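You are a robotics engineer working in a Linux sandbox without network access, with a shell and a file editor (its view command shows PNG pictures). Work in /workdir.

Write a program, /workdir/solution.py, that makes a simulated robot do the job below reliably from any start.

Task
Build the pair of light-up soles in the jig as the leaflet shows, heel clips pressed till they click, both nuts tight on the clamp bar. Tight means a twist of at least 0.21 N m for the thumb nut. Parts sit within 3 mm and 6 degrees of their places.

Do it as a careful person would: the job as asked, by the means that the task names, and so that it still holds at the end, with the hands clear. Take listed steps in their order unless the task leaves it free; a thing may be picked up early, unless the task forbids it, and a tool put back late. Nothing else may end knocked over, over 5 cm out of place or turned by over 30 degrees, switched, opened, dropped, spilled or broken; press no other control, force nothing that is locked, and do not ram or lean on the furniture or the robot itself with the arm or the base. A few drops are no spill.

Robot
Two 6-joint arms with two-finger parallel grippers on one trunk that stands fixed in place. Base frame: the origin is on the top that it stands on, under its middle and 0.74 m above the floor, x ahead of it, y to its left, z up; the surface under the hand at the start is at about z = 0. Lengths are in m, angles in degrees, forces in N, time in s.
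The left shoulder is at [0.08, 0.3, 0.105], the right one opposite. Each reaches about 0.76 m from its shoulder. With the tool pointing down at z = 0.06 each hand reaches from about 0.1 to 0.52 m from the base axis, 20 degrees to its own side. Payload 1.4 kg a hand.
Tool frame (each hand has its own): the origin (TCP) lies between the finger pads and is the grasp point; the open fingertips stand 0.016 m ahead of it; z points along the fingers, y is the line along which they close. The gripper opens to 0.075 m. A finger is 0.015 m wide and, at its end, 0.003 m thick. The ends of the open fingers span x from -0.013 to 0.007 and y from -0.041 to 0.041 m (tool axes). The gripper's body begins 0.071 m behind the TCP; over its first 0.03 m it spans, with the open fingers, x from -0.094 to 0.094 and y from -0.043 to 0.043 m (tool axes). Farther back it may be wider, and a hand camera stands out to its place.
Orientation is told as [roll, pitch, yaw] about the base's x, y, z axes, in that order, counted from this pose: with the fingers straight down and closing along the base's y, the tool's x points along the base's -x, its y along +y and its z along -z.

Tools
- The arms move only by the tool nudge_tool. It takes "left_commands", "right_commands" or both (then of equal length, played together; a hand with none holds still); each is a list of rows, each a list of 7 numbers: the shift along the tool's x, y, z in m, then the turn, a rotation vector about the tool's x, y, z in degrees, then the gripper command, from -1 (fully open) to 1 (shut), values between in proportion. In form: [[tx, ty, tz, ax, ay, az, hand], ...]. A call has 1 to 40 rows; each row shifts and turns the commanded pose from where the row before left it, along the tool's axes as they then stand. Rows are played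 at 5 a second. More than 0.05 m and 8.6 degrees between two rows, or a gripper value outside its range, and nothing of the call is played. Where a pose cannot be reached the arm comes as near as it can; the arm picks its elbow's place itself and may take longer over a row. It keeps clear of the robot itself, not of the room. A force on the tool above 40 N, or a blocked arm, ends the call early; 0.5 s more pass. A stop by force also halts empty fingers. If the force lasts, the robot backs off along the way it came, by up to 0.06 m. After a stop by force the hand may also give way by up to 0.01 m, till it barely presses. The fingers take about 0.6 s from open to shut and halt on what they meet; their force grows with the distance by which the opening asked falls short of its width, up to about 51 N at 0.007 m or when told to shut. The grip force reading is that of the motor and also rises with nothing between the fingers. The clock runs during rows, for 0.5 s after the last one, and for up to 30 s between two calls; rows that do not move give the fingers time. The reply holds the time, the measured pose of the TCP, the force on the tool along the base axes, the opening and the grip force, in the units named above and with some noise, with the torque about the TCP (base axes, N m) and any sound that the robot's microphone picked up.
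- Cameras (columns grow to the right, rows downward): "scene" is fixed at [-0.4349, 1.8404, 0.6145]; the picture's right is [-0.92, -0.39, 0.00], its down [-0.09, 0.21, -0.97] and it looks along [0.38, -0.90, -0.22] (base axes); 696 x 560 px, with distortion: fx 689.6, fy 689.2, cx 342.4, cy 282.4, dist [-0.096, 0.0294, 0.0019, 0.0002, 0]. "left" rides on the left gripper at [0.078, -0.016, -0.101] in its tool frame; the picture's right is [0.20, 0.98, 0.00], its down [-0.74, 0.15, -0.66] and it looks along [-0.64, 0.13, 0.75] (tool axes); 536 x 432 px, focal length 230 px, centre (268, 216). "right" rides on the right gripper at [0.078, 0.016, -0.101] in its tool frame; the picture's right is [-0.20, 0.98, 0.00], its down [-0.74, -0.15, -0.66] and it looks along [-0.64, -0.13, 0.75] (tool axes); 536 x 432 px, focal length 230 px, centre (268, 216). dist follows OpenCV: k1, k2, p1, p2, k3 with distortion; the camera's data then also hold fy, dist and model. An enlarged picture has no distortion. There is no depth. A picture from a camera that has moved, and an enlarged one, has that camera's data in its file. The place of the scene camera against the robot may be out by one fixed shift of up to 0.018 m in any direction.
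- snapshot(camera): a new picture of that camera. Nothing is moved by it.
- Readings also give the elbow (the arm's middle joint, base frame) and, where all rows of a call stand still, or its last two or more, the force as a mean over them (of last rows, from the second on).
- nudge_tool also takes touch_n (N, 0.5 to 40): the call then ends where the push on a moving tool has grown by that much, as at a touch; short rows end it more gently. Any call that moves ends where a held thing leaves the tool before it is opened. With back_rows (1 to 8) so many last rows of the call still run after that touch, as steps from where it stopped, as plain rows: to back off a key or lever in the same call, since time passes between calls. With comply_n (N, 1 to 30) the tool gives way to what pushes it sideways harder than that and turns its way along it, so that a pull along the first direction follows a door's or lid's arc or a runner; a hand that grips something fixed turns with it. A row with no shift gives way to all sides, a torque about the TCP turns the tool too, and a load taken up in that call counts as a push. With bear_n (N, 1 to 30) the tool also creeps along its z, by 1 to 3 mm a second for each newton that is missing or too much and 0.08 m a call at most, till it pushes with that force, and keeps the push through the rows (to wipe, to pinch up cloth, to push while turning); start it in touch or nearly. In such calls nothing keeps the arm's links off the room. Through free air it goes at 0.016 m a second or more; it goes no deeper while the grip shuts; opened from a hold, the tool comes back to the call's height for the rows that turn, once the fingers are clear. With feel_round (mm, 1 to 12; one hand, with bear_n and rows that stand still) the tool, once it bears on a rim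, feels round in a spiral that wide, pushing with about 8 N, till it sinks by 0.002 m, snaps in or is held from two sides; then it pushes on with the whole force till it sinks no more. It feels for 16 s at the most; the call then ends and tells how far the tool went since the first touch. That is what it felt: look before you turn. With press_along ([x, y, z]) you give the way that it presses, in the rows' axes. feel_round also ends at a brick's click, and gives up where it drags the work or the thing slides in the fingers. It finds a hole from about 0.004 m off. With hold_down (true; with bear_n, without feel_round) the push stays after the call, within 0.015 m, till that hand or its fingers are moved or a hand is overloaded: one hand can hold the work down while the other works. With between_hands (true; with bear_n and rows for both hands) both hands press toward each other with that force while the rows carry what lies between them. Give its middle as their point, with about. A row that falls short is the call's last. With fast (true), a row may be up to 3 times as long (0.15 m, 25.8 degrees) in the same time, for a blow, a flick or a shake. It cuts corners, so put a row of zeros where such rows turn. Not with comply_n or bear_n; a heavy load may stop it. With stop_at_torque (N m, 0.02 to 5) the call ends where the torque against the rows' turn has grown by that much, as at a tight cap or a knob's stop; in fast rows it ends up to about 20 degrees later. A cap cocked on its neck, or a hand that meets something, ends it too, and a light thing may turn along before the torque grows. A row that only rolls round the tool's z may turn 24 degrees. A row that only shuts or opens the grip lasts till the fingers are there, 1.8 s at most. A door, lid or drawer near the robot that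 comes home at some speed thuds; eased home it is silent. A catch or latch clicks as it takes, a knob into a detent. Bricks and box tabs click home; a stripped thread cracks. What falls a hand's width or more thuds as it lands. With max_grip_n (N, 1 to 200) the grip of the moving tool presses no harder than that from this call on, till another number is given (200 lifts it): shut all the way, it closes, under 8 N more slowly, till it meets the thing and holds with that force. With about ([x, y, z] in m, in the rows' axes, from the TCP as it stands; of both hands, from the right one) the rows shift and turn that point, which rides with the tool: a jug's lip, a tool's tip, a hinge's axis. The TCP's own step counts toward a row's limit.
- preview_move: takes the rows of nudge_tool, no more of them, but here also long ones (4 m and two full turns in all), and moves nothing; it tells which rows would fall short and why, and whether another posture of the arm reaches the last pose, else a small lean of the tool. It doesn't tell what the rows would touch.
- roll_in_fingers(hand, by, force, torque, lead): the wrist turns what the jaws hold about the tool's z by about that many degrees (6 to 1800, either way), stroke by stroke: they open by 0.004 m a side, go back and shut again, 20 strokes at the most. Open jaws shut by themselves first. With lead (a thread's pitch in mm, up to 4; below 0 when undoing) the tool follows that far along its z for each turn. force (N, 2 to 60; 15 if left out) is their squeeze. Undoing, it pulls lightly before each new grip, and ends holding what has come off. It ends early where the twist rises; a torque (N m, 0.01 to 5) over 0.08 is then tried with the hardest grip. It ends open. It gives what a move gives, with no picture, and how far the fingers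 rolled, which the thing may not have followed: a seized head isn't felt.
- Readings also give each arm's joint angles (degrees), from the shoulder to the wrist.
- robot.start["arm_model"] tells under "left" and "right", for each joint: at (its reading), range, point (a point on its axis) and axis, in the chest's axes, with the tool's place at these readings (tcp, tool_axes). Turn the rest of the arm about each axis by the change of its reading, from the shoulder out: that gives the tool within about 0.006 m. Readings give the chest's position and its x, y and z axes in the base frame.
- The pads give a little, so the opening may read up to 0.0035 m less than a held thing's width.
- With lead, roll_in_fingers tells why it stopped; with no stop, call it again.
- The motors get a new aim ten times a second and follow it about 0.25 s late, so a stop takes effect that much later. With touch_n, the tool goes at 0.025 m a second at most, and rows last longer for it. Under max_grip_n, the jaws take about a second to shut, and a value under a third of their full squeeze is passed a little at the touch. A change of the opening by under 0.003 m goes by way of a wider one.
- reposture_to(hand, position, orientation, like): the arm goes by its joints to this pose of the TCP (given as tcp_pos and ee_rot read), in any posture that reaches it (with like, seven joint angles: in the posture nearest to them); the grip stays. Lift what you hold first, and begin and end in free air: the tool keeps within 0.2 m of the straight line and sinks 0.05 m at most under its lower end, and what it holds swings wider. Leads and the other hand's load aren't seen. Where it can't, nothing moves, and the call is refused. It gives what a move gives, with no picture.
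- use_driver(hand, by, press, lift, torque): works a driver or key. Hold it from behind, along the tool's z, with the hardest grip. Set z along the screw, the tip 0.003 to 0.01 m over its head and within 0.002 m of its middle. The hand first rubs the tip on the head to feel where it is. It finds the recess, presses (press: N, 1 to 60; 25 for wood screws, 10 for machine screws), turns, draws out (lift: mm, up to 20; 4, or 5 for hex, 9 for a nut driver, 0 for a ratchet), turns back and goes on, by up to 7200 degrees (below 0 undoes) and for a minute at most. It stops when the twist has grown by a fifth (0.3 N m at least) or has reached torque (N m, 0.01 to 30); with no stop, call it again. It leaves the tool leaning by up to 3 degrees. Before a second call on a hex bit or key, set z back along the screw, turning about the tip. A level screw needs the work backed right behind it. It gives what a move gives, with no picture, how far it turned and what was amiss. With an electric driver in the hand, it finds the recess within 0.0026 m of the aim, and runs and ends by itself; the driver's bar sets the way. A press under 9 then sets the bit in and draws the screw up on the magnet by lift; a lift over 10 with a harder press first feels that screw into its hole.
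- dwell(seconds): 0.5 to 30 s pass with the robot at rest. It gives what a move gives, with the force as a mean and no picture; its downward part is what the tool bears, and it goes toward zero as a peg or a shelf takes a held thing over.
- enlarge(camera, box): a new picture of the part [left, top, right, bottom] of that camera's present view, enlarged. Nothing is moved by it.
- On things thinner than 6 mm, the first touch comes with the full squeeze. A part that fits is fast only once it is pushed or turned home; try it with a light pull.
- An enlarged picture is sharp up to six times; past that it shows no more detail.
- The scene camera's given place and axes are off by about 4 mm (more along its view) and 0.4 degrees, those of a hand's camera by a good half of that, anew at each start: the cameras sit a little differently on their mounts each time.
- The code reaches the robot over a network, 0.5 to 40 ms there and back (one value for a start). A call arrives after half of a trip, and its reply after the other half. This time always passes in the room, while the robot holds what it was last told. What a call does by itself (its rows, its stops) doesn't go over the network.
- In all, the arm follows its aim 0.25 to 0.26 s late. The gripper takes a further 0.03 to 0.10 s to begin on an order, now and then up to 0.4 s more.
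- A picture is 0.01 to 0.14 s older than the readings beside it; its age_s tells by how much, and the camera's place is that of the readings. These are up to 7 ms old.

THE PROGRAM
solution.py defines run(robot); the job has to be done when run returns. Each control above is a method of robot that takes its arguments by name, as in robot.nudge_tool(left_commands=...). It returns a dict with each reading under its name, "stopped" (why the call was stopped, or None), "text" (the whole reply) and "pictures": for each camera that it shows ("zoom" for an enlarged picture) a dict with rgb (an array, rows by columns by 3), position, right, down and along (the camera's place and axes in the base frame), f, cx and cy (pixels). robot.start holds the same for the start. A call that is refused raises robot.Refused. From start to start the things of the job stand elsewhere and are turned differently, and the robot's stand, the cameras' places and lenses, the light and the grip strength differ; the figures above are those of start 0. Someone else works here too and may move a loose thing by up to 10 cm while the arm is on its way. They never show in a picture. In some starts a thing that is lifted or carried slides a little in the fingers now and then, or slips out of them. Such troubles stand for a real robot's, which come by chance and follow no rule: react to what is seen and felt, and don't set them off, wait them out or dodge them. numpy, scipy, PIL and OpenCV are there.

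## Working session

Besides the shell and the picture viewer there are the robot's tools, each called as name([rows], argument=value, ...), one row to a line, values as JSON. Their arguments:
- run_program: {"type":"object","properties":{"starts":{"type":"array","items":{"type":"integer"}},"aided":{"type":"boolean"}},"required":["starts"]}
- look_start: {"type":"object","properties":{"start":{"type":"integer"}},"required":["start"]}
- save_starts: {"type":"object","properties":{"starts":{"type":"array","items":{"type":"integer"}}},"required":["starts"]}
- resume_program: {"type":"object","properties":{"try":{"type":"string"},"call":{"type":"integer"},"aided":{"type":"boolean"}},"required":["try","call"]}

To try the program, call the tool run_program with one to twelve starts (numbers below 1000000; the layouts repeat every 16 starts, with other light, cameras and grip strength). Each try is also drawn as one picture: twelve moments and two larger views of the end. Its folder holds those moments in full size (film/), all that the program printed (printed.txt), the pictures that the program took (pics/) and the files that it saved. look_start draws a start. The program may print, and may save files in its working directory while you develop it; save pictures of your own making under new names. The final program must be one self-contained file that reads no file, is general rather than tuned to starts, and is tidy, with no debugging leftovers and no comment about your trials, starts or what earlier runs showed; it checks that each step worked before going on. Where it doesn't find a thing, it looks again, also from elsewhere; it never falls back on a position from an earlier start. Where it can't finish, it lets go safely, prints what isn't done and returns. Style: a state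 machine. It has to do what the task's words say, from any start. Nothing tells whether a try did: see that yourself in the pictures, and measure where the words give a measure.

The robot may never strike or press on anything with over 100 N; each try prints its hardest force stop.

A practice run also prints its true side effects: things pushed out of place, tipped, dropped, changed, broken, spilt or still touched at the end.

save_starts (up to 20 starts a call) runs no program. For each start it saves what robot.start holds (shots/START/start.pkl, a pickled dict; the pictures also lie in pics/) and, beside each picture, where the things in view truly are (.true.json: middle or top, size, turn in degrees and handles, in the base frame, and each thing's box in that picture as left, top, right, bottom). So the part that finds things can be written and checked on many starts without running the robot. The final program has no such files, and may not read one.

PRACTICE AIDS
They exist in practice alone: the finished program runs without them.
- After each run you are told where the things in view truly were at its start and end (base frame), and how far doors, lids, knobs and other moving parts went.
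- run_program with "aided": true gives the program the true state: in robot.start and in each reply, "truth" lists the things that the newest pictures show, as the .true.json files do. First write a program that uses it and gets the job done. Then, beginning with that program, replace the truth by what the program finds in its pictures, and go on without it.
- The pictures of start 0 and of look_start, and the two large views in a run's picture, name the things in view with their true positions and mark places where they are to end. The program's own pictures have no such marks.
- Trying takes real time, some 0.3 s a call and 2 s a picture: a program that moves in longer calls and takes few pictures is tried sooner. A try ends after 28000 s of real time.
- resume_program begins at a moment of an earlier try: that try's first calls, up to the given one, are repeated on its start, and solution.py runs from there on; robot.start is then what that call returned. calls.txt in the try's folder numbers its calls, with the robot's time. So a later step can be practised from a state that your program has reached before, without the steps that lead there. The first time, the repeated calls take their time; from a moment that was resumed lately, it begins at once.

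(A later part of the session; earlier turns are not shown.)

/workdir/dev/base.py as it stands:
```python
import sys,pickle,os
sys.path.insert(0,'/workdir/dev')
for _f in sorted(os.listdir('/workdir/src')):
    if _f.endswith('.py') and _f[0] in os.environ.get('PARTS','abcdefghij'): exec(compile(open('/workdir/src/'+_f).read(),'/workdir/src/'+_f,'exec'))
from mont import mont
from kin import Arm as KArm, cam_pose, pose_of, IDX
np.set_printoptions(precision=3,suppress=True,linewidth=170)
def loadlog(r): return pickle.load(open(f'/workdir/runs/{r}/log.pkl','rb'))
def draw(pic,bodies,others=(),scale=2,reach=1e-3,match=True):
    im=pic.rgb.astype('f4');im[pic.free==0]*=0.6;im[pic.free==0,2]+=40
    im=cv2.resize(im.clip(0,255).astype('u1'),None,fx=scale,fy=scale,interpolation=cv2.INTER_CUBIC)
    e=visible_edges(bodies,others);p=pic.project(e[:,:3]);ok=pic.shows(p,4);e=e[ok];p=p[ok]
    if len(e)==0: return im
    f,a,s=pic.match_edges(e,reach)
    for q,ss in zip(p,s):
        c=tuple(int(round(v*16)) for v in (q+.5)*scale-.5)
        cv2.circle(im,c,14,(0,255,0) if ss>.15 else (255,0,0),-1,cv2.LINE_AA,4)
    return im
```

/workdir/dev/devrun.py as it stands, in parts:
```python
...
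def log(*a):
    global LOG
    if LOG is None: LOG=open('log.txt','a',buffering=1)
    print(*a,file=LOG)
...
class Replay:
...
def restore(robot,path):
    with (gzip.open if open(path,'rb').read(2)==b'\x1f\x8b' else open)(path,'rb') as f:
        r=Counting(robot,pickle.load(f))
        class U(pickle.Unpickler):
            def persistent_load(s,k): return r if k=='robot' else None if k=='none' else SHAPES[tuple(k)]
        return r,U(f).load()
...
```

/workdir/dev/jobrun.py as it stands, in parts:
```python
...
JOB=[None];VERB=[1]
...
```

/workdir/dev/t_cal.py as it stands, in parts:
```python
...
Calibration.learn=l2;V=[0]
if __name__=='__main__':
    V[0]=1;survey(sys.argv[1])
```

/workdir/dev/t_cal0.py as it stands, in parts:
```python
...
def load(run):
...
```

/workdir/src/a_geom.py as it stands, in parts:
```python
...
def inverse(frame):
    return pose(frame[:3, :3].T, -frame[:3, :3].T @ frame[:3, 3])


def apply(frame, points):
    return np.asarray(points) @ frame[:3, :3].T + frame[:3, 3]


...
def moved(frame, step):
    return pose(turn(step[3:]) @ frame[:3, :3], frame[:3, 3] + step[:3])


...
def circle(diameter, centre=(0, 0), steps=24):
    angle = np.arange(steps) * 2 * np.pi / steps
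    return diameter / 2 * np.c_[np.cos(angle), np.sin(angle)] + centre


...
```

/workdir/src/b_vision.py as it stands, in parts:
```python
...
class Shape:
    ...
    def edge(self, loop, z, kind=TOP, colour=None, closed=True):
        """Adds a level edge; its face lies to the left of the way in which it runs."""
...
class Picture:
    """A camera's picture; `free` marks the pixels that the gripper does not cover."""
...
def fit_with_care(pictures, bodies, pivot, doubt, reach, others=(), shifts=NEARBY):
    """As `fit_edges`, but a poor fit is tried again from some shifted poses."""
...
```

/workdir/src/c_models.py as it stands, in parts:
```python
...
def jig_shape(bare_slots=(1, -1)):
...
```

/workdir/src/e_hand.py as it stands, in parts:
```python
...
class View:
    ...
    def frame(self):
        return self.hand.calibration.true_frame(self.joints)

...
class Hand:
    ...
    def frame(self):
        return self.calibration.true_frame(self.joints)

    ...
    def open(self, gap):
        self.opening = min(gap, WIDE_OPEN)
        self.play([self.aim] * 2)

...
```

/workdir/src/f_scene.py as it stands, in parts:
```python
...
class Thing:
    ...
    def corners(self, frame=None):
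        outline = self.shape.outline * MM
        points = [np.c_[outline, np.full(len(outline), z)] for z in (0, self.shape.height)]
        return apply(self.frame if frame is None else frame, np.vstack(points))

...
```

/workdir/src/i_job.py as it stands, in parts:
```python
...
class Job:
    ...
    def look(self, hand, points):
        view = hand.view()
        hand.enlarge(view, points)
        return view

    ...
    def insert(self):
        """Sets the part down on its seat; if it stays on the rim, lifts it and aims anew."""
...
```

```bash
cd /workdir; for f in runs/03[0134]*/log.txt; do grep -B2 -m1 "gauge clamp bar z0.4" $f | awk -v r=$(echo $f | cut -d/ -f2) 'NR==1{s=$6} NR==2{z=$0; sub(/.*step/,"",z)} NR==3{t=$0; sub(/.*step/,"",t); print r, "jig",s, t, "| z4", z}'; done; cd dev; python3 st.py $(ls ../runs | grep -E '^03[34]_') | cut -c1-150
```

```text
030_start68 jig 0.87  [-0.56  1.26 -0.21  0.01  0.04  0.11] | z4  [-0.65  0.91 -1.16 -1.42  0.44  0.07]
030_start70 jig 0.81  [-1.1  -0.38  0.05  0.01  0.15  0.04] | z4  [-1.31 -0.37 -0.29 -0.11  1.    0.16]
030_start71 jig 0.70  [ 0.19  0.23  0.02  0.01 -0.   -0.38] | z4  [ 0.16  0.33  0.11  0.58  0.04 -0.39]
030_start72 jig 0.83  [-0.26 -0.07 -0.09  0.    0.09  0.2 ] | z4  [-0.34 -0.24 -0.67 -0.55  0.52  0.16]
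030_start73 jig 0.91  [-0.63 -0.74 -0.06  0.01 -0.04  0.05] | z4  [-0.57 -0.62  0.33  0.27 -0.33  0.1 ]
030_start74 jig 0.86  [ 0.44 -0.37 -0.31  0.02  0.14 -0.18] | z4  [ 0.31  0.31  0.17  3.63  0.61 -0.26]
031_start76 jig 0.90  [-0.34 -0.33  0.09 -0.    0.06  0.1 ] | z4  [-0.36 -0.27 -0.26  0.72  0.49  0.04]
033_start80 jig 0.80  [-0.99  0.9   0.06 -0.01  0.19  0.18] | z4  [-1.17  0.75 -0.5  -0.54  0.88  0.12]
033_start81 jig 0.84  [-0.03  0.13 -0.09  0.   -0.08 -0.27] | z4  [ 0.05 -0.06 -0.72 -0.64 -0.52 -0.22]
033_start82 jig 0.87  [ 0.89  0.2  -0.22 -0.02  0.    0.15] | z4  [ 1.32  0.2  -0.41 -0.21  0.02  0.16]
033_start83 jig 0.93  [ 0.29 -0.57  0.03  0.   -0.01  0.  ] | z4  [ 0.38 -0.56  0.07  0.06  0.03 -0.  ]
033_start84 jig 0.79  [-0.01  0.18 -0.12  0.    0.16  0.3 ] | z4  [-0.16  0.02 -1.09 -0.54  1.09  0.22]
033_start85 jig 0.93  [-0.88 -1.06 -0.05  0.   -0.02  0.03] | z4  [-0.84 -0.69 -0.44  1.91 -0.11  0.02]
033_start86 jig 0.84  [-0.69 -0.9  -0.14 -0.    0.01  0.03] | z4  [-0.73 -0.59 -0.81  1.33  0.22  0.06]
033_start87 jig 0.93  [-0.62 -0.05  0.09 -0.01  0.08 -0.05] | z4  [-0.69 -0.2  -0.24 -0.54  0.42 -0.1 ]
034_start88 jig 0.72  [ 0.23  1.28  0.47 -0.02  0.05 -0.21] | z4  [-0.15  1.34  0.89 -0.09  0.15 -0.22]
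034_start89 jig 0.90  [-0.35 -0.29  0.26 -0.02  0.12  0.05] | z4  [-0.38 -0.38  0.28 -0.52  0.42  0.01]
034_start90 jig 0.84  [-0.14  1.37  0.27 -0.03  0.14 -0.03] | z4  [-0.23  0.96 -0.03 -2.11  0.46 -0.06]
034_start91 jig 0.93  [-0.98 -0.24 -0.08 -0.    0.11  0.39] | z4  [-1.08 -0.13 -0.56  0.33  0.58  0.43]
034_start92 jig 0.87  [-0.75 -0.1  -0.22  0.01 -0.01  0.33] | z4  [-0.81 -0.17 -0.83 -0.05  0.24  0.31]
034_start94 jig 0.76  [ 2.41 -0.47  0.14 -0.01  0.21  0.09] | z4  [ 2.31 -0.44  0.1   0.2   0.63  0.04]
034_start95 jig 0.87  [-0.45  1.12 -0.08 -0.01  0.13  0.03] | z4  [-0.6   0.54 -1.3  -2.56  0.86 -0.03]
# outsole
   80@119  3.6,0.5 | end -0.6 -0.6 0.3 | ld 0.95 | z-0.0 t0.0 firm 1.00 d1.4
   80@146  2.5,0.9 | end -0.6 0.5 0.8 | ld 0.97 | z0.1 t0.1 firm 0.98 d1.2
   81@124  5.5,0.0 | end 0.2 0.1 -0.1 | ld 0.98 | z0.0 t0.1 firm 1.00 d0.4
   81@151  3.8,0.4 | end -0.1 0.0 0.2 | ld 0.98 | z0.2 t0.0 firm 1.00 d1.2
   82@118  3.5,-0.3 | end 0.3 0.0 -0.4 | ld 0.97 | z0.1 t0.1 firm 1.00 d0.8
   82@144  4.2,-0.1 | end -0.2 0.3 -0.2 | ld 0.96 | z0.2 t0.1 firm 1.00 d0.4
   83@121  3.8,-0.2 | end 0.8 0.8 -0.4 | ld 0.96 | z0.1 t0.1 firm 1.00 d0.9
   83@147  4.3,0.1 | end 0.8 0.7 -0.0 | ld 0.98 | z0.1 t0.2 firm 1.00 d0.8
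   84@117  4.2,0.5 | end 0.4 0.2 0.3 | ld 0.94 | z0.1 t0.1 firm 0.99 d0.7
   84@142  4.6,0.8 | end -0.7 0.2 0.6 | ld 0.92 | z0.2 t0.2 firm 1.00 d0.7
   85@117  5.3,-0.0 | end 0.5 0.2 -0.1 | ld 0.98 | z0.1 t0.1 firm 1.00 d0.7
   85@140  5.3,-0.0 | end 0.2 -0.5 -0.0 | ld 0.97 | z0.2 t0.0 firm 1.00 d0.7
   86@131  4.3,-0.3 | end -0.1 0.6 -0.4 | ld 0.98 | z0.1 t0.1 firm 1.00 d0.2
   86@157  4.2,-0.2 | end 0.2 0.4 -0.2 | ld 0.98 | z0.2 t0.1 firm 1.00 d0.3
   87@119  3.8,-0.1 | end -0.5 0.5 -0.3 | ld 0.97 | z-0.0 t0.1 firm 1.00 d0.8
   87@147  3.5,0.2 | end -0.1 0.7 0.1 | ld 0.98 | z0.1 t0.2 firm 1.00 d0.5
   88@153  4.7,-0.3 | end 0.1 0.5 -0.4 | ld 0.97 | z0.0 t0.1 firm 1.00 d0.6
   88@181  4.2,0.1 | end 0.5 0.6 0.1 | ld 0.96 | z0.1 t0.2 firm 0.99 d0.3
   89@185  5.0,-0.2 | end 0.2 0.9 -0.4 | ld 0.97 | z0.0 t0.0 firm 1.00 d0.2
   89@210  5.2,-0.1 | end 0.6 0.8 -0.1 | ld 0.96 | z0.1 t0.2 firm 1.00 d0.4
   90@117  3.3,0.1 | end 0.7 0.1 -0.0 | ld 0.96 | z0.0 t0.1 firm 1.00 d0.2
   90@142  2.7,-0.0 | end 0.9 0.8 -0.2 | ld 0.98 | z0.1 t0.1 firm 0.99 d0.6
   91@119  3.7,0.2 | end 0.9 0.4 0.1 | ld 0.98 | z0.1 t0.1 firm 1.00 d0.7
   91@142  2.8,0.6 | end 0.3 0.3 0.4 | ld 0.99 | z0.2 t0.1 firm 1.00 d1.1
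   92@118  4.1,0.1 | end 1.4 0.3 -0.1 | ld 0.97 | z0.0 t0.1 firm 1.00 d1.0
   92@140  4.1,0.2 | end 1.2 0.3 -0.0 | ld 0.99 | z0.0 t0.1 firm 1.00 d1.0
   93@131  3.9,0.1 | end 0.1 -0.3 -0.0 | ld 0.96 | z-0.0 t0.1 firm 1.00 d0.5
   93@172  3.8,0.1 | end -0.2 0.1 -0.1 | ld 0.98 | z0.1 t0.1 firm 1.00 d0.5
   94@119  2.3,-0.4 | end -0.2 0.5 -0.5 | ld 0.97 | z-0.0 t0.0 firm 1.00 d0.4
   94@163  4.0,-0.4 | end 0.5 0.1 -0.6 | ld 0.97 | z0.1 t0.2 firm 1.00 d0.8
   95@118  3.0,-0.1 | end -1.2 -0.3 -0.2 | ld 0.96 | z0.1 t0.1 firm 1.00 d1.1
   95@144  5.2,0.2 | end 0.3 0.6 0.1 | ld 0.95 | z0.1 t0.1 firm 1.00 d0.5
# midsole
   80@225  5.5>0.5 | end 0.2 0.1 0.5 | ld 0.97 | z0.3 t0.1 firm 1.00 d0.6
   80@255  0.4 | end 0.2 -0.3 0.4 | ld 0.97 | z0.4 t0.2 firm 0.99 d0.8
   81@182  2.4,0.0 | end 1.2 0.0 -0.1 | ld 0.99 | z0.2 t0.1 firm 1.00 d0.6
   81@207  3.6,-0.2 | end 0.6 -0.2 -0.3 | ld 0.98 | z0.2 t0.1 firm 1.00 d0.5
   82@167  0.5,-0.3 | end 0.0 0.3 -0.5 | ld 0.99 | z0.2 t0.2 firm 1.00 d0.6
   82@202  -0.1,-0.5 | end -0.6 0.1 -0.6 | ld 0.97 | z0.3 t0.1 firm 0.99 d0.5
   83@170  5.1>-0.2 | end 0.6 0.5 -0.3 | ld 0.97 | z0.2 t0.0 firm 1.00 d0.6
   83@199  -0.1,-0.0 | end 0.0 0.5 -0.2 | ld 0.96 | z0.2 t0.1 firm 1.00 d0.7
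   84@195  0.4 | end -0.2 0.0 0.2 | ld 0.94 | z0.4 t0.1 firm 0.98 d0.8
   84@217  0.5 | end 0.3 0.3 0.2 | ld 0.94 | z0.6 t0.2 firm 0.99 d0.7
   85@165  7.7>-0.1 | end -2.2 0.8 -0.3 | ld 1.00 | z0.2 t0.2 firm 1.00 d2.0
   85@192  4.6>3.1 / 6.6>0.1 | end -1.5 -0.4 0.0 | ld 0.98 | z0.1 t0.0 firm 1.00 d1.0
   86@197  0.9,-0.4 | end -0.1 0.2 -0.5 | ld 0.99 | z0.1 t0.2 firm 1.00 d0.2
   86@223  2.2,-0.5 | end 0.4 0.6 -0.5 | ld 0.97 | z0.1 t0.1 firm 1.00 d0.5
   87@212  0.3,0.1 | end 0.5 1.0 -0.0 | ld 0.98 | z0.1 t0.0 firm 1.00 d0.0
   87@242  6.2,-0.1 | end -0.3 0.2 -0.3 | ld 0.99 | z0.1 t0.1 firm 1.00 d1.0
   88@208  0.4,-0.0 | end 0.7 0.0 -0.0 | ld 0.98 | z0.3 t0.0 firm 1.00 d0.1
   88@231  6.5>-0.0 | end -0.5 -0.2 -0.0 | ld 0.98 | z0.3 t0.2 firm 0.99 d0.8
   89@274  5.2>-0.1 | end -0.6 1.2 -0.2 | ld 0.96 | z0.1 t0.0 firm 1.00 d0.2
   89@301  8.1>7.4 / 0.8,-0.1 | end 0.4 0.5 -0.2 | ld 0.97 | z0.1 t0.2 firm 1.00 d0.2
   90@202  0.2 | end 0.3 0.4 0.0 | ld 0.98 | z0.1 t0.1 firm 1.00 d0.1
   90@226  3.9>2.8 / 2.1,-0.1 | end 0.2 0.9 -0.1 | ld 0.98 | z0.2 t0.1 firm 0.99 d0.7
   91@167  0.4,0.3 | end 0.1 -0.5 0.1 | ld 1.00 | z0.3 t0.2 firm 0.99 d1.5
   91@190  0.4 | end 0.8 -0.9 0.1 | ld 0.99 | z0.3 t0.0 firm 1.00 d0.5
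   92@178  0.3,-0.1 | end 1.2 1.2 -0.3 | ld 0.99 | z0.1 t0.1 firm 1.00 d0.9
   92@204  0.5,0.1 | end 1.3 -0.6 -0.2 | ld 0.98 | z0.0 t0.1 firm 1.00 d0.8
   93@232  0.3,0.1 | end -0.0 0.1 0.1 | ld 0.97 | z0.1 t0.0 firm 1.00 d0.5
   93@255  0.6,0.2 | end 0.1 -0.2 0.1 | ld 0.98 | z0.1 t0.1 firm 0.99 d0.7
   94@203  4.2>2.7 / 4.4>2.9 / 5.4>3.2 / 2.7,0.0 | end -1.0 -0.3 -0.1 | ld 0.97 | z0.1 t0.0 firm 1.00 d1.1
   94@261  1.4>-0.4 | end 0.9 0.4 -0.5 | ld 0.99 | z0.1 t0.2 firm 1.00 d1.1
   95@230  0.5,0.2 | end -0.5 -0.2 0.1 | ld 0.96 | z0.4 t0.1 firm 1.00 d0.8
   95@373  0.6,0.3 | end -0.3 0.1 0.3 | ld 0.97 | z0.4 t0.2 firm 0.99 d0.7
# light module
   80@295  8.1 | end 0.2 -0.2 8.1 | ld 1.00 | z0.7 t0.4 firm 0.99 d0.5
   80@342  10.7>10.3 / 10.5>10.5 / 8.2 | end 1.2 2.5 8.1 | ld 0.95 | z0.2 t0.5 firm 0.99 d0.5
   81@236  6.0,5.7 | end -0.3 0.0 5.5 | ld 0.98 | z0.6 t0.7 firm 0.98 d0.2
   81@276  7.0 | end -0.0 0.0 6.8 | ld 0.98 | z0.6 t1.0 firm 0.98 d0.4
   82@230  4.8,4.6 | end 0.3 -0.4 4.5 | ld 0.98 | z0.7 t0.5 firm 0.96 d0.5
   82@273  6.6 | end -0.3 -0.3 6.3 | ld 1.00 | z0.2 t0.8 firm 0.93 d0.3
   83@243  6.6 | end -0.3 0.0 6.5 | ld 1.00 | z0.7 t0.2 firm 0.98 d0.5
   83@269  5.5,5.4 | end -0.4 -0.5 5.4 | ld 0.99 | z0.7 t0.7 firm 0.98 d0.3
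   84@259  6.5 | end 0.4 0.1 6.5 | ld 1.00 | z0.7 t0.4 firm 0.94 d0.2
   84@283  6.4,6.3 | end -0.1 0.0 6.2 | ld 0.98 | z0.5 t0.2 firm 0.94 d0.3
   85@249  7.3,7.2 | end -0.3 0.3 7.0 | ld 0.98 | z0.5 t0.8 firm 0.98 d0.5
   85@291  6.3,6.1 | end 0.1 0.4 6.1 | ld 0.98 | z0.5 t0.4 firm 0.98 d0.1
   86@267  5.8,5.5 | end 0.1 0.1 5.4 | ld 0.98 | z0.6 t0.7 firm 0.98 d0.4
   86@311  6.9 | end 0.7 -0.1 6.7 | ld 1.00 | z0.9 t0.5 firm 0.97 d0.2
   87@269  7.1 | end 0.0 0.8 7.0 | ld 1.00 | z0.1 t0.4 firm 0.98 d0.3
   87@294  7.4 | end -0.1 -0.7 7.2 | ld 1.00 | z0.7 t0.9 firm 0.98 d0.5
   88@279  7.0 | end -0.3 -0.3 6.8 | ld 0.98 | z0.7 t0.1 firm 0.99 d0.3
   88@317  7.3 | end 0.2 0.2 7.1 | ld 0.98 | z0.9 t0.7 firm 0.99 d0.3
   89@334  7.2 | end -0.3 0.5 7.1 | ld 0.98 | z1.5 t0.5 firm 0.98 d0.5
   89@377  7.2 | end 0.4 0.3 7.1 | ld 0.99 | z0.5 t0.8 firm 0.98 d0.5
   90@279  6.4 | end 0.2 0.0 6.2 | ld 1.00 | z0.2 t0.4 firm 0.98 d0.4
   90@320  6.3 | end -0.5 0.2 6.1 | ld 1.00 | z1.4 t0.5 firm 0.98 d0.6
   91@217  5.6,5.3 | end 0.2 0.3 5.1 | ld 0.99 | z0.5 t1.2 firm 0.98 d0.6
   91@260  8.0 | end 0.3 -0.1 7.9 | ld 1.00 | z0.9 t0.4 firm 0.98 d0.5
   92@246  7.6 | end 0.7 0.4 7.4 | ld 0.98 | z0.2 t0.5 firm 0.97 d0.1
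   92@284  6.8 | end 0.9 -0.1 6.5 | ld 0.95 | z0.5 t0.4 firm 0.98 d0.2
   93@283  6.8 | end 0.1 0.1 6.6 | ld 1.00 | z0.4 t0.8 firm 0.98 d0.4
   93@312  7.5 | end 0.5 0.4 7.4 | ld 0.98 | z0.3 t0.5 firm 0.98 d0.5
   94@306  5.7,5.7 | end -0.8 0.0 5.5 | ld 1.00 | z0.5 t0.5 firm 0.99 d0.5
   94@350  6.4>6.2 | end -0.1 0.1 6.1 | ld 1.00 | z0.5 t0.3 firm 0.99 d0.2
   95@397  6.9 | end 0.0 0.0 6.9 | ld 1.00 | z0.2 t0.1 firm 0.98 d0.5
   95@438  7.3 | end 0.7 -0.2 7.2 | ld 0.98 | z0.4 t0.1 firm 0.95 d0.4
# gel pad
   80@413  11.5>11.2 / 11.4>11.3 / 11.4>11.6 / 8.2 | end 0.5 1.4 8.2 | ld 0.95 | z-0.1 t0.9 firm 0.96 d0.0
   80@494  9.1 | end 1.0 0.4 9.0 | ld 0.97 | z0.4 t0.6 firm 0.97 d0.4
   81@301  11.4>6.0 | end 1.8 0.1 5.9 | ld 0.92 | z1.0 t0.7 firm 0.97 d0.1
   81@348  12.1>12.0 / 8.1,8.0 | end -1.1 1.2 7.8 | ld 0.97 | z0.3 t0.9 firm 0.99 d0.4
   82@299  11.7>11.5 / 12.2>11.9 / 7.0 | end 0.6 -0.9 7.1 | ld 0.96 | z0.5 t0.9 firm 0.97 d0.5
   82@369  6.4>6.2 | end 0.6 0.1 6.0 | ld 0.94 | z0.2 t1.5 firm 0.98 d0.3
   83@318  11.3>10.8 / 11.5>10.7 / 11.2>10.4 / 11.1>10.8 / 10.7>10.4 / 7.5 | end -2.3 0.3 7.3 | ld 0.96 | z0.3 t1.3 firm 0.95 d0.3
   83@398  5.6,5.4 | end -0.5 -0.2 5.1 | ld 0.97 | z0.9 t0.5 firm 0.97 d0.5
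   84@328  7.8 | end 0.8 0.6 7.6 | ld 0.91 | z0.7 t0.2 firm 0.97 d0.2
   84@357  6.1 | end -0.1 0.0 6.1 | ld 0.95 | z1.2 t0.4 firm 0.97 d0.1
   85@318  7.5 | end 0.1 0.1 7.5 | ld 0.97 | z0.8 t0.5 firm 0.96 d0.3
   85@359  8.7 | end 0.6 -0.5 8.6 | ld 0.96 | z1.2 t0.3 firm 0.99 d0.7
   86@352  7.6 | end -0.8 -0.2 7.6 | ld 0.94 | z0.7 t0.3 firm 0.98 d0.4
   86@391  6.8 | end 0.1 -0.4 6.8 | ld 0.95 | z-0.6 t1.2 firm 0.98 d0.5
   87@336  6.6 | end 1.5 0.7 6.5 | ld 0.96 | z0.3 t0.8 firm 0.98 d0.6
   87@358  8.2,8.2 | end -1.5 -0.1 8.3 | ld 0.98 | z0.3 t0.5 firm 1.00 d0.1
   88@343  6.6 | end -0.1 0.1 6.4 | ld 0.96 | z0.8 t0.5 firm 0.97 d0.3
   88@366  11.7>11.4 / 11.9>11.4 / 11.7>11.3 / 11.7>11.2 / 12.0>11.9 / 11.3>7.5 | end -1.8 -0.2 7.2 | ld 0.99 | z0.2 t0.9 firm 0.96 d0.7
   89@462  11.8>11.8 / 11.7>6.5 | end 1.1 -1.8 6.3 | ld 0.98 | z-0.1 t1.0 firm 0.98 d0.2
   89@502  12.3>6.1 | end -1.2 0.9 5.9 | ld 0.96 | z-0.5 t1.6 firm 0.94 d0.1
   90@358  11.8>11.7 / 11.9>11.5 / 12.0>9.3 | end -2.4 1.5 9.1 | ld 0.96 | z-0.1 t0.7 firm 0.98 d0.7
   90@406  7.5 | end 1.1 -0.0 6.7 | ld 0.97 | z0.7 t0.4 firm 0.97 d0.5
   91@283  8.7 | end 0.1 0.1 8.6 | ld 0.93 | z0.1 t0.6 firm 0.93 d0.4
   91@324  8.2,8.2 | end -1.7 0.1 8.0 | ld 0.96 | z0.5 t0.8 firm 0.98 d0.6
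   92@321  11.8>11.1 / 11.4>11.0 / 11.5>11.1 / 11.5>6.5 | end 0.0 -1.0 6.3 | ld 0.95 | z0.1 t1.0 firm 0.96 d0.5
   92@378  11.8>11.0 / 6.8 | end -0.2 1.6 6.5 | ld 0.95 | z0.2 t1.0 firm 0.94 d0.4
   93@355  11.3>10.7 / 12.1>11.9 / 6.3,6.3 | end -0.4 -1.7 6.1 | ld 0.98 | z0.3 t0.8 firm 0.95 d0.4
   93@402  11.9>11.8 / 12.0>6.1 | end 1.4 2.2 6.0 | ld 0.98 | z-0.3 t1.3 firm 0.90 d0.3
   94@378  11.6>6.8 | end -3.1 0.2 6.6 | ld 0.96 | z0.0 t0.8 firm 0.99 d0.1
   94@427  5.8 | end -1.5 -0.4 5.6 | ld 0.93 | z-0.3 t1.5 firm 0.97 d0.3
   95@478  11.4>11.3 / 7.8 | end 0.6 1.5 7.7 | ld 0.96 | z0.3 t0.7 firm 0.97 d0.4
   95@514  7.8 | end -1.1 -0.3 7.8 | ld 0.99 | z0.2 t0.4 firm 0.97 d0.3
# arch shank
   80@536  7.1 | end -1.0 0.4 7.3 | ld 0.95 | z3.8 t1.3 firm 0.70 d0.7
   80@570  5.9 | end 0.1 -0.4 5.8 | ld 0.89 | z1.8 t0.6 firm 0.83 d0.1
   81@385  5.8,5.5 | end -0.6 0.6 5.4 | ld 0.96 | z5.7 t1.9 firm 0.96 d0.5
   81@414  6.4 | end -0.2 -0.3 6.3 | ld 0.87 | z3.5 t2.3 firm 0.82 d0.6
   82@394  6.3 | end 1.2 -0.3 6.0 | ld 0.97 | z4.0 t3.8 firm 0.92 d0.6
   82@435  6.4 | end 0.1 0.2 6.3 | ld 0.96 | z3.6 t2.1 firm 0.83 d0.4
   83@443  7.7 | end 0.1 0.4 7.6 | ld 0.96 | z5.2 t0.8 firm 0.75 d0.5
   83@466  6.4 | end 0.3 0.6 6.2 | ld 0.96 | z3.1 t1.5 firm 0.89 d0.3
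   84@398  6.7 | end -0.5 0.5 6.5 | ld 0.90 | z6.1 t0.5 firm 0.72 d0.6
   84@423  7.7 | end 0.2 -0.5 7.5 | ld 0.83 | z1.0 t0.9 firm 0.91 d0.2
   85@382  6.5 | end -0.3 -0.6 6.2 | ld 0.96 | z4.0 t1.5 firm 0.86 d0.3
   85@408  7.4 | end -0.1 -1.0 7.1 | ld 0.92 | z0.9 t2.1 firm 0.96 d0.1
   86@413  6.9 | end -0.3 0.0 6.7 | ld 0.98 | z2.7 t1.9 firm 0.93 d0.5
   86@439  8.0 | end 0.0 0.0 8.0 | ld 0.93 | z3.1 t2.1 firm 0.85 d0.7
   87@398  7.7 | end -0.2 0.2 7.5 | ld 0.98 | z2.5 t1.7 firm 0.94 d0.7
   87@423  6.8 | end 0.1 -0.4 6.6 | ld 0.85 | z2.0 t1.9 firm 0.89 d0.6
   88@466  6.7 | end 0.2 0.3 6.5 | ld 0.93 | z3.9 t1.2 firm 0.59 d0.7
   88@491  7.3 | end -0.1 -0.3 7.1 | ld 0.91 | z1.0 t1.7 firm 0.95 d0.4
   89@544  7.5 | end -0.4 0.8 7.3 | ld 0.98 | z3.3 t0.7 firm 0.81 d0.5
   89@567  8.7 | end -0.7 0.4 8.4 | ld 0.98 | z2.1 t1.6 firm 0.89 d0.1
   90@447  7.2 | end 0.3 0.3 7.0 | ld 0.93 | z3.5 t1.4 firm 0.75 d0.6
   90@469  11.6>11.9 / 6.5,6.4 | end 1.1 -1.0 6.1 | ld 0.96 | z2.1 t6.2 firm 0.97 d0.4
   91@348  7.2 | end -0.2 -0.5 7.0 | ld 0.95 | z3.5 t1.6 firm 0.72 d0.3
   91@376  7.1 | end 0.6 -0.1 6.8 | ld 0.98 | z5.6 t0.8 firm 0.94 d0.6
   92@430  5.8 | end 0.2 0.5 5.5 | ld 0.94 | z3.5 t0.5 firm 0.81 d0.4
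   92@458  6.2 | end 0.8 0.2 5.9 | ld 0.96 | z2.0 t1.2 firm 0.96 d0.5
   93@439  11.9>6.3 | end 0.6 1.7 6.1 | ld 0.98 | z0.9 t1.9 firm 0.95 d0.7
   93@467  6.1 | end 0.8 0.6 5.9 | ld 0.96 | z2.0 t1.9 firm 0.95 d0.7
   94@464  7.0 | end 0.3 -0.8 6.7 | ld 0.98 | z6.5 t1.7 firm 0.97 d0.4
   94@488  6.8 | end -0.3 0.1 6.6 | ld 0.96 | z0.3 t2.1 firm 0.95 d0.2
   95@552  7.6 | end -0.3 -0.5 7.5 | ld 0.96 | z2.2 t2.4 firm 0.88 d0.6
   95@576  8.7 | end 0.4 -0.0 8.7 | ld 0.92 | z0.5 t0.6 firm 0.91 d0.2
# heel clip
   80@608  0.8,-0.6 | end 0.7 0.0 -0.8 | ld 0.86 | z-0.2 t0.2 firm 0.93 d0.2
   80@658  1.0 | end 0.1 0.6 -0.4 | ld 0.81 | z0.1 t0.2 firm 0.92 d0.1
   81@457  1.3,-0.5 | end 0.6 0.3 -0.8 | ld 0.92 | z-0.2 t0.3 firm 0.93 d0.1
   81@499  0.8 | end 0.4 -0.9 -0.4 | ld 0.84 | z-0.0 t0.3 firm 0.90 d0.2
   82@475  1.4,-0.7 | end 0.1 0.0 -0.9 | ld 0.94 | z-0.1 t0.2 firm 0.93 d0.1
   82@534  6.0>-0.6 | end 0.0 -1.9 -0.7 | ld 0.87 | z-0.5 t0.5 firm 0.88 d0.1
   83@506  0.5 | end -0.1 -0.1 -0.9 | ld 0.86 | z-0.3 t0.3 firm 0.94 d0.2
   83@532  1.9,-0.5 | end 0.3 -0.0 -0.9 | ld 0.88 | z-0.2 t0.2 firm 0.94 d0.1
   84@464  0.7 | end 0.2 0.3 -0.6 | ld 0.79 | z-0.4 t0.3 firm 0.92 d0.2
   84@501  1.0,-0.3 | end 0.3 -0.1 -0.5 | ld 0.75 | z-0.4 t0.3 firm 0.91 d0.0
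   85@449  3.2,-0.5 | end -0.5 -0.4 -0.7 | ld 0.92 | z-0.4 t0.4 firm 0.93 d0.1
   85@488  1.6,-0.3 | end -0.7 -0.1 -0.5 | ld 0.84 | z-0.1 t0.2 firm 0.89 d0.2
   86@479  1.7,-0.5 | end 0.5 0.8 -0.7 | ld 0.93 | z-0.2 t0.2 firm 0.94 d0.1
   86@522  0.9,-0.4 | end 0.2 0.4 -0.9 | ld 0.87 | z-0.1 t0.1 firm 0.90 d0.2
   87@469  6.3>-0.4 | end -0.8 0.7 -0.6 | ld 0.89 | z0.3 t0.2 firm 0.93 d0.2
   87@517  1.7,-0.8 | end 0.1 0.4 -1.3 | ld 0.89 | z-0.6 t0.4 firm 0.93 d0.1
   88@532  6.2>-0.6 | end -0.4 -0.3 -0.9 | ld 0.85 | z0.1 t0.1 firm 0.93 d0.2
   88@561  2.5,-0.2 | end -0.6 0.5 -0.7 | ld 0.82 | z-0.0 t0.2 firm 0.93 d0.1
   89@614  6.1>-0.7 | end -1.9 0.4 -0.9 | ld 0.86 | z0.1 t0.2 firm 0.94 d0.2
   89@660  1.9,-0.8 | end -0.2 0.6 -1.1 | ld 0.84 | z-0.8 t0.2 firm 0.92 d0.1
   90@527  6.0>-0.4 | end -0.5 0.3 -0.7 | ld 0.89 | z-0.1 t0.3 firm 0.92 d0.2
   90@571  0.8 | end 0.2 0.5 -1.2 | ld 0.84 | z-0.2 t0.2 firm 0.92 d0.1
   91@419  1.1 | end 0.3 0.3 -0.3 | ld 0.91 | z0.1 t0.2 firm 0.93 d0.1
   91@460  0.9 | end 0.0 0.1 -0.3 | ld 0.90 | z-0.1 t0.0 firm 0.93 d0.2
   92@500  6.5>-0.7 | end -0.7 -0.1 -0.8 | ld 0.90 | z-0.1 t0.2 firm 0.93 d0.2
   92@528  0.8 | end 0.7 -0.3 -0.5 | ld 0.90 | z-0.2 t0.0 firm 0.93 d0.1
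   94@528  5.4>-1.5 | end -0.9 -0.3 -1.7 | ld 0.88 | z-0.7 t0.1 firm 0.93 d0.2
   94@569  5.9>-0.9 | end 0.2 0.8 -1.1 | ld 0.88 | z0.0 t0.2 firm 0.94 d0.0
   95@614  0.5,-0.4 | end 0.0 -0.1 -0.6 | ld 0.83 | z-0.5 t0.3 firm 0.92 d0.2
   95@657  1.3,-0.4 | end -0.2 -0.0 -0.7 | ld 0.78 | z0.2 t0.2 firm 0.92 d0.0
# insole
   80@724  1.9 | end 0.9 0.4 1.2 | ld 0.93 | z-0.7 t0.8 firm 0.99 d0.4
   80@749  2.4 | end 0.3 0.2 2.4 | ld 0.86 | z0.3 t0.5 firm 0.96 d1.1
   81@527  2.4 | end 0.3 -0.2 2.3 | ld 0.99 | z1.7 t0.9 firm 0.98 d1.7
   81@597  0.1 | end 0.3 -0.7 -0.1 | ld 0.93 | z-0.2 t0.1 firm 0.97 d0.8
   82@564  0.1 | end -0.2 0.1 0.1 | ld 0.97 | z0.7 t0.2 firm 0.98 d0.5
   82@671  0.7 | end 0.6 -0.5 0.6 | ld 0.93 | z0.2 t0.1 firm 0.97 d1.3
   83@610  0.2 | end 0.4 0.0 0.1 | ld 0.98 | z-0.2 t0.5 firm 1.00 d1.4
   83@636  -0.1 | end 0.7 0.5 -0.1 | ld 0.92 | z-0.1 t0.5 firm 0.97 d0.1
   84@567  0.7 | end -0.5 -0.8 0.6 | ld 0.96 | z-0.1 t0.3 firm 0.99 d0.9
   84@590  1.9 | end 0.0 0.5 1.8 | ld 0.91 | z0.6 t2.3 firm 0.96 d0.2
   85@512  0.2 | end -0.2 0.2 -0.3 | ld 0.96 | z0.8 t0.8 firm 0.99 d1.1
   85@582  0.6 | end -0.4 0.3 0.7 | ld 0.92 | z0.5 t0.3 firm 0.97 d0.9
   86@549  0.0 | end -0.0 0.0 -0.1 | ld 0.99 | z0.3 t0.3 firm 0.99 d0.4
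   86@605  0.3 | end -0.2 0.5 0.5 | ld 0.93 | z0.4 t0.0 firm 0.96 d1.2
   87@582  0.5 | end 0.0 0.0 0.2 | ld 0.97 | z-0.3 t0.5 firm 0.99 d1.1
   87@604  1.2 | end 0.1 0.3 1.1 | ld 0.92 | z0.0 t2.2 firm 0.97 d0.8
   88@619  0.4 | end 0.4 -0.0 0.4 | ld 0.88 | z-0.1 t0.5 firm 1.00 d1.0
   88@641  1.7 | end 0.4 -0.2 1.6 | ld 0.90 | z0.2 t0.3 firm 0.96 d2.0
   89@722  2.4,0.8 | end -0.2 0.7 0.6 | ld 0.92 | z0.2 t0.3 firm 1.00 d0.9
   89@746  1.3 | end 0.4 0.1 1.1 | ld 0.89 | z-0.0 t0.5 firm 0.97 d1.0
   90@637  0.5 | end 0.2 0.4 0.3 | ld 0.88 | z-0.2 t0.4 firm 1.00 d0.9
   90@660  2.9 | end 0.2 0.0 2.7 | ld 0.88 | z0.3 t0.4 firm 0.96 d0.4
   91@501  1.1 | end -0.1 0.6 1.0 | ld 0.99 | z0.8 t0.5 firm 0.99 d1.4
   91@538  1.0 | end 0.5 -0.1 0.9 | ld 0.95 | z0.4 t0.1 firm 0.97 d1.1
   92@574  0.2 | end 0.5 0.4 -0.1 | ld 0.97 | z0.0 t0.4 firm 1.00 d2.7 | z4.2 t2.2 firm 0.78 d3.1
   92@638  2.1,0.3 | end 0.6 0.3 0.1 | ld 0.98 | z-0.1 t0.5 firm 1.00 d1.8
   92@666  2.5 | end 0.8 0.1 2.3 | ld 0.95 | z-0.3 t0.4 firm 0.97 d0.4
   94@647  -0.1 | end -0.1 0.1 -0.3 | ld 0.92 | z-0.3 t0.4 firm 1.00 d0.5
   94@671  1.4 | end -0.1 -0.2 1.3 | ld 0.92 | z0.5 t0.3 firm 0.97 d1.9
   95@732  0.3 | end -0.1 -0.5 0.2 | ld 0.94 | z-0.5 t0.8 firm 0.99 d0.5
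   95@757  1.2 | end -0.8 0.5 1.2 | ld 0.94 | z0.3 t0.2 firm 0.97 d0.9
# clamp bar
   80@776  26.4>26.5 / 17.6>1.2 | end 0.3 -0.1 -0.3 | ld 1.00 | z-0.5 t1.0 firm 1.00 d1.3
   81@627  26.8>-0.0 | end -2.0 0.3 -0.1 | ld 0.99 | z-0.7 t0.8 firm 0.96 d0.1
   82@695  26.6>24.5 / 26.7>22.8 / 19.3>-1.6 | end 1.5 -0.8 -1.7 | ld 1.00 | z-0.4 t0.2 firm 0.98 d0.9
   83@657  26.0>25.9 / 25.9>26.0 / 26.2>26.0 / 26.5>26.6 / 26.2>26.1 / 26.2>17.9 / 26.4>26.3 / 25.9>26.1 / 19.6>-0.8 | end 1.7 2.8 -2.3 | ld 0.97 | z0
   84@617  19.6>-1.4 | end 0.4 -2.5 -1.4 | ld 1.00 | z-1.1 t1.2 firm 0.96 d0.2
   85@607  23.5>-0.5 | end 0.8 -1.5 -0.5 | ld 0.99 | z-0.4 t1.9 firm 0.99 d1.4
   86@627  16.8>-0.5 | end -1.6 -0.9 -0.5 | ld 1.00 | z-0.8 t1.3 firm 0.96 d1.1
   87@627  22.0>0.3 | end 1.7 -1.0 -0.3 | ld 0.99 | z-0.2 t0.7 firm 0.99 d0.6
   88@667  26.6>24.8 / 27.3>26.6 / 26.4>20.6 / 26.4>19.8 / 26.3>26.5 / 26.6>26.5 / 18.4>0.6 | end 2.4 3.1 -1.4 | ld 0.96 | z0.9 t0.2 firm 0.97 d1.3
   89@769  25.9>18.6 / 25.9>25.9 / 23.7>0.0 | end -1.4 -1.2 -1.0 | ld 0.98 | z0.3 t0.7 firm 0.98 d0.5
   90@687  26.3>13.9 / 26.0>26.2 / 26.5>26.4 / 20.5>0.8 | end -0.6 -1.2 -1.3 | ld 0.98 | z-0.0 t2.2 firm 1.00 d1.4
   91@564  16.5>-0.4 | end 0.7 1.4 -0.6 | ld 1.00 | z-0.6 t0.7 firm 1.00 d1.0
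   92@692  21.5>-0.9 | end 0.6 -0.3 -1.1 | ld 0.96 | z-0.8 t0.2 firm 0.97 d0.8
   94@697  25.9>26.1 / 26.6>26.2 / 26.4>26.3 / 26.0>25.9 / 26.4>26.6 / 22.3>-0.2 | end 3.0 -2.4 -0.3 | ld 0.93 | z0.1 t0.7 firm 0.99 d2.5
   94@782  24.6>-0.2 | end 1.0 -2.7 -0.3 | ld 0.95 | z0.7 t1.4 firm 1.00 d0.2
   95@780  26.1>-0.5 | end 1.3 -0.1 -0.6 | ld 0.99 | z-1.3 t2.7 firm 1.00 d1.2
# thumb nut
   80@835  15.9>15.8 / 16.1>8.4 | end 1.4 0.4 8.4 | ld 0.99 | z0.7 t0.8 firm 0.96 d0.7
   80@1021 9.6 | end 0.3 0.8 9.6 | ld 0.98 | z1.2 t0.4 firm 0.99 d0.8
   81@657  16.8>16.6 / 17.0>9.6 | end -0.7 -1.5 9.6 | ld 1.00 | z1.5 t1.1 firm 1.00 d1.4
   81@764  16.2>15.9 / 8.6,8.6 | end -1.1 1.2 8.6 | ld 0.99 | z0.3 t0.4 firm 1.00 d1.2
   82@762  11.4 | end -0.5 -0.4 11.4 | ld 0.85
   82@810  11.6>11.6 / 12.5>12.5 / 13.2>13.3 / 7.9,6.1 | end -0.3 -0.1 6.1 | ld 0.86 | z1.0 t0.1 firm 1.00 d0.5
   82@940  13.7>13.4 / 7.5,6.1 | end -0.6 0.8 6.1 | ld 0.96 | z0.9 t0.7 firm 1.00 d0.7
   83@790  14.8>14.7 / 15.1>14.9 / 15.7>15.1 / 15.4>15.1 / 15.4>15.0 / 15.7>7.7 | end -2.3 -0.1 7.7 | ld 0.98 | z1.0 t0.2 firm 0.99 d0.5
   83@956  15.1>7.4 | end -0.4 -0.2 7.4 | ld 1.00 | z1.2 t0.5 firm 0.99 d0.6
   84@664  8.6,7.1 | end 1.0 0.1 7.1 | ld 0.96 | z0.5 t0.3 firm 1.00 d0.0
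   84@759  8.1,8.0 | end -0.4 0.0 8.0 | ld 0.92 | z1.6 t0.5 firm 0.99 d0.6
   85@637  16.3>16.2 / 8.4 | end 1.4 -1.3 8.4 | ld 0.98 | z0.8 t0.6 firm 1.00 d0.8
   85@745  16.0>15.9 / 8.6,8.4 | end 0.6 1.2 8.4 | ld 0.97 | z1.1 t0.9 firm 1.00 d0.6
   86@654  8.2,8.1 | end -0.7 -0.1 8.1 | ld 0.98 | z0.9 t0.4 firm 1.00 d0.3
   86@761  8.6,7.8 | end -0.3 -0.4 7.8 | ld 0.96 | z0.9 t0.7 firm 1.00 d0.6
   87@679  9.2,8.9 | end -0.8 0.4 8.9 | ld 0.97 | z1.0 t0.5 firm 1.00 d0.6
   87@782  8.0,7.8 | end 0.2 0.5 7.8 | ld 0.98 | z1.1 t0.2 firm 1.00 d0.4
   88@772  15.1>7.4 | end -1.1 0.7 7.4 | ld 0.98 | z1.4 t0.8 firm 0.99 d1.3
   88@887  16.4>16.2 / 16.7>16.8 / 16.1>15.9 / 9.1 | end -1.8 -1.4 9.1 | ld 0.96 | z1.3 t0.8 firm 0.99 d1.6
   89@849  8.5 | end -0.4 -1.4 8.5 | ld 0.99 | z0.6 t1.0 firm 1.00 d1.4
   89@947  8.3,8.1 | end 0.4 -0.3 8.1 | ld 0.95 | z1.5 t0.8 firm 1.00 d0.9
   90@769  8.0,7.7 | end 0.4 -0.2 7.7 | ld 0.99 | z1.0 t0.4 firm 1.00 d0.5
   90@856  9.4,7.9 | end -0.6 0.8 7.9 | ld 1.00 | z0.8 t0.7 firm 1.00 d1.1
   91@594  8.0,7.8 | end 0.2 -0.6 7.8 | ld 0.99 | z0.8 t0.1 firm 0.99 d0.3
   91@722  7.8 | end 0.6 -0.0 7.8 | ld 0.95 | z1.4 t0.1 firm 1.00 d0.2
   92@723  8.4,8.5 | end 0.1 0.9 8.5 | ld 0.98 | z0.9 t0.5 firm 0.99 d0.3
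   92@838  7.5,7.3 | end 0.5 0.1 7.3 | ld 1.00 | z0.9 t0.4 firm 0.98 d0.4
   94@813  14.3>13.7 / 8.1,7.0 | end 0.5 1.8 7.0 | ld 0.98 | z0.1 t0.3 firm 1.00 d1.0
   94@932  9.5 | end -1.5 0.1 9.5 | ld 0.99 | z2.3 t0.2 firm 1.00 d0.4
   95@826  7.4,7.2 | end 0.6 -0.9 7.2 | ld 0.99 | z0.6 t0.3 firm 1.00 d0.3
   95@942  16.2>16.3 / 8.9 | end -0.6 -0.6 8.9 | ld 0.98 | z1.9 t0.1 firm 0.99 d0.3
```

```bash
cd /workdir/dev; df -h /workdir | tail -1; cat > h_late.py <<'E'
"""harvests the check views of bar and nuts: tmp/late.pkl"""
from jobrun import *
import copy,re
out=[]
for run in sys.argv[1:]:
    cks=[(m[2],m[1]) for l in open(f'/workdir/runs/{run}/log.txt') for m in [re.match(r"== check \('(clamp bar|thumb nut)', -?\d\) \[(\d+)\]",l)] if m]
    if not cks: continue
    rp=Replay(run);os.chdir('/workdir/tmp/off')
    for n,name in cks:
        rp.n=int(n);robot,job=restore(rp,f'/workdir/runs/{run}/ck_{n}_check.pkl');rp.n=int(n);JOB[0]=job
        view=job.look(job.main,job.move.thing.corners())
        cam=view.camera
        th=lambda t:(t.name,t.side,t.frame.copy())
        for p in view.pictures: p.rgb=cv2.imencode('.png',p.rgb)[1]
        out.append(dict(run=run,n=n,pics=[p.__dict__ for p in view.pictures],cam=cam,jig=job.bench.jig.frame.copy(),built=[th(t) for t in job.built.values()],thing=(name,0,job.place)))
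pickle.dump(out,open('/workdir/tmp/late.pkl','wb'));print(len(out))
E
sed -n 60,80p devrun.py; time python3 h_late.py $(ls ../runs | grep -E '^03[0134]_')
```

```text
/dev/vda        252G   13G   69G  16% /
        pickle.dump(robot.n,f);P(f).dump(obj)

def restore(robot,path):
    with (gzip.open if open(path,'rb').read(2)==b'\x1f\x8b' else open)(path,'rb') as f:
        r=Counting(robot,pickle.load(f))
        class U(pickle.Unpickler):
            def persistent_load(s,k): return r if k=='robot' else None if k=='none' else SHAPES[tuple(k)]
        return r,U(f).load()
def mm(v): return (np.asarray(v)*1e3).round(1)
def d6(d): return np.r_[d[:3]*1e3,d[3:]/DEG].round(2)
def show(F): return d6(difference(np.eye(4),F))
def savepic(name,im):
    from PIL import Image
    Image.fromarray(im.clip(0,255).astype('u1')).save(name+'.png')
67
real	0m11.628s
user	0m9.838s
sys	0m1.502s
```

```bash
cd /workdir/dev; cat > t_late.py <<'E'
from devrun import *
import copy
D=pickle.load(open('/workdir/tmp/late.pkl','rb'))
def pics(d):
    out=[]
    for q in d['pics']:
        p=Picture.__new__(Picture);p.__dict__=dict(q,rgb=cv2.imdecode(q['rgb'],1));out.append(p)
    return out
JIG0=jig_shape(())
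def jig_with(tip=None,dense=1):
    j=copy.deepcopy(JIG0)
    if dense>1:
        m=j.edges[:,9]==LIGHT_PAINT;j.edges[m,11]*=dense
    if tip:
        for s in(1,-1):
            j.spacing=1.0;n=len(j.edges);j.edge(circle(tip[0],STUD*[1,s]),tip[1],tip[2]);j.edges[n:,11]*=tip[3]
    return j
def ev(d,jig=JIG0,stack=('outsole','midsole','clamp bar'),shifts=(),reach=5*MM,doubt=(3,3,1.5,.4,.4,.6),kick=None,want=False):
    P=pics(d);tc=inverse(d['cam'])
    if kick is not None: tc=tc@d['jig']@moved(np.eye(4),kick)@inverse(d['jig'])
    bodies=[(jig,tc@d['jig'])]+[(SHAPES[n,s],tc@f) for n,s,f in d['built'] if n in stack]
    others=[(SHAPES[n,s],tc@f) for n,s,f in d['built'] if n not in stack]
    n,s,f=d['thing'];others.append((SHAPES[n,s],tc@f))
    fit=fit_with_care(P,bodies,bodies[0][1],np.array(doubt)*([MM]*3+[DEG]*3),reach,others,shifts)
    ch=fit.frame@inverse(bodies[0][1])
    place=ch@tc@f;oth=[(sh,ch@fr) for sh,fr in bodies+others[:-1]]
    f2=fit_with_care(P,[(SHAPES[n,s],place)],place,np.array([1.5,1.5,.4,.2,.2,1.5])*([MM]*3+[DEG]*3),4*MM,oth,())
    if want: return P,[(sh,ch@fr) for sh,fr in bodies],[(sh,ch@fr) for sh,fr in others]
    stud=moved(np.eye(4),f2.step)
    ends=[(122*MM,0,0),(-122*MM,0,0)] if n=='clamp bar' else [(0,0,0)]
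    miss=np.array([apply(stud,e)-e for e in ends])[:,:2]
    return fit.support,f2.support,np.linalg.norm(miss,axis=1).max()/MM,*(miss.mean(0)/MM)
def report(label,kicks=(None,),**k):
    R=np.array([[ev(d,kick=kk,**k) for kk in kicks] for d in D]);bar=np.array([d['thing'][0]=='clamp bar' for d in D])
    s=label.ljust(26)
    for m in(bar,~bar):
        r=R[m].reshape(-1,5);s+=' | sup %.2f min %.2f  miss rms %.2f max %.1f  mean %.2f %.2f'%(r[:,0].mean(),r[:,0].min(),np.sqrt((r[:,2]**2).mean()),r[:,2].max(),r[:,3].mean(),r[:,4].mean())
    print(s,flush=True);return R
if __name__=='__main__':
    report('now')
    report('+insole',stack=('outsole','midsole','clamp bar','insole'))
    report('+insole+clip',stack=('outsole','midsole','clamp bar','insole','heel clip'))
    report('clip',stack=('clamp bar','heel clip'))
    report('mid+clip',stack=('midsole','clamp bar','heel clip'))
    report('jig only',stack=('clamp bar',))
    report('dense3',jig=jig_with(dense=3))
    report('tip',jig=jig_with((6.5,STUD_TOP,SHINY,3)))
    report('shifts',shifts=NEARBY)
E
time python3 t_late.py
```

```text
now                        | sup 0.85 min 0.70  miss rms 1.22 max 2.5  mean -0.20 0.04 | sup 0.89 min 0.73  miss rms 0.73 max 1.6  mean -0.18 -0.02
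+insole                    | sup 0.80 min 0.61  miss rms 1.45 max 3.4  mean -0.11 0.02 | sup 0.85 min 0.73  miss rms 0.79 max 1.6  mean -0.14 -0.01
+insole+clip               | sup 0.80 min 0.65  miss rms 1.48 max 3.5  mean -0.13 0.01 | sup 0.84 min 0.68  miss rms 0.81 max 1.6  mean -0.16 -0.00
clip                       | sup 0.88 min 0.72  miss rms 1.39 max 2.6  mean -0.30 -0.00 | sup 0.89 min 0.73  miss rms 0.70 max 1.6  mean -0.12 -0.02
mid+clip                   | sup 0.85 min 0.74  miss rms 1.19 max 1.7  mean -0.23 0.06 | sup 0.86 min 0.68  miss rms 0.75 max 1.6  mean -0.16 -0.06
jig only                   | sup 0.93 min 0.83  miss rms 1.05 max 1.5  mean -0.10 -0.00 | sup 0.93 min 0.82  miss rms 0.67 max 1.6  mean -0.16 -0.03
dense3                     | sup 0.85 min 0.73  miss rms 1.17 max 2.1  mean -0.21 0.05 | sup 0.89 min 0.74  miss rms 0.71 max 1.6  mean -0.17 -0.03
tip                        | sup 0.85 min 0.73  miss rms 1.15 max 2.1  mean -0.20 0.03 | sup 0.89 min 0.73  miss rms 0.73 max 1.6  mean -0.18 -0.02
shifts                     | sup 0.85 min 0.72  miss rms 1.21 max 2.1  mean -0.17 0.04 | sup 0.89 min 0.77  miss rms 0.78 max 1.8  mean -0.17 -0.03
real	4m36.009s
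user	4m30.024s
sys	0m2.380s
```

```bash
cd /workdir/dev; cat > ../tmp/t10.py <<'E'
import sys;sys.path.insert(0,'/workdir/dev')
from t_late import *
K=[np.r_[2*MM,-3*MM,1*MM,0,0,0],np.r_[-2*MM,3*MM,-1*MM,0,0,.3*DEG]]
if sys.argv[1]=='a':
    report('now',K)
    report('jig+bar',K,stack=('clamp bar',))
    report('jig',K,stack=())
else:
    report('jig+bar tip',K,stack=('clamp bar',),jig=jig_with((6.5,STUD_TOP,SHINY,3)))
    report('jig+bar dense',K,stack=('clamp bar',),jig=jig_with(dense=3))
    report('jig+bar both',K,stack=('clamp bar',),jig=jig_with((6.5,STUD_TOP,SHINY,3),3))
E
python3 ../tmp/t10.py a > ../tmp/a.txt & python3 ../tmp/t10.py b; wait; cat ../tmp/a.txt
```

```text
jig+bar tip                | sup 0.90 min 0.78  miss rms 1.24 max 2.9  mean -0.02 0.04 | sup 0.91 min 0.64  miss rms 0.89 max 3.0  mean -0.20 0.03
jig+bar dense              | sup 0.93 min 0.81  miss rms 1.06 max 1.5  mean -0.26 -0.02 | sup 0.92 min 0.65  miss rms 0.83 max 2.9  mean -0.16 0.03
jig+bar both               | sup 0.90 min 0.71  miss rms 1.18 max 2.9  mean -0.23 0.02 | sup 0.92 min 0.65  miss rms 0.83 max 2.9  mean -0.16 0.03
now                        | sup 0.83 min 0.71  miss rms 1.22 max 2.6  mean -0.18 0.05 | sup 0.89 min 0.71  miss rms 0.73 max 1.7  mean -0.18 -0.02
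jig+bar                    | sup 0.93 min 0.82  miss rms 1.06 max 1.6  mean -0.16 0.01 | sup 0.91 min 0.64  miss rms 0.89 max 3.0  mean -0.19 0.02
jig                        | sup 0.93 min 0.82  miss rms 1.06 max 1.6  mean -0.16 0.01 | sup 0.92 min 0.61  miss rms 0.74 max 2.4  mean -0.12 -0.02
```

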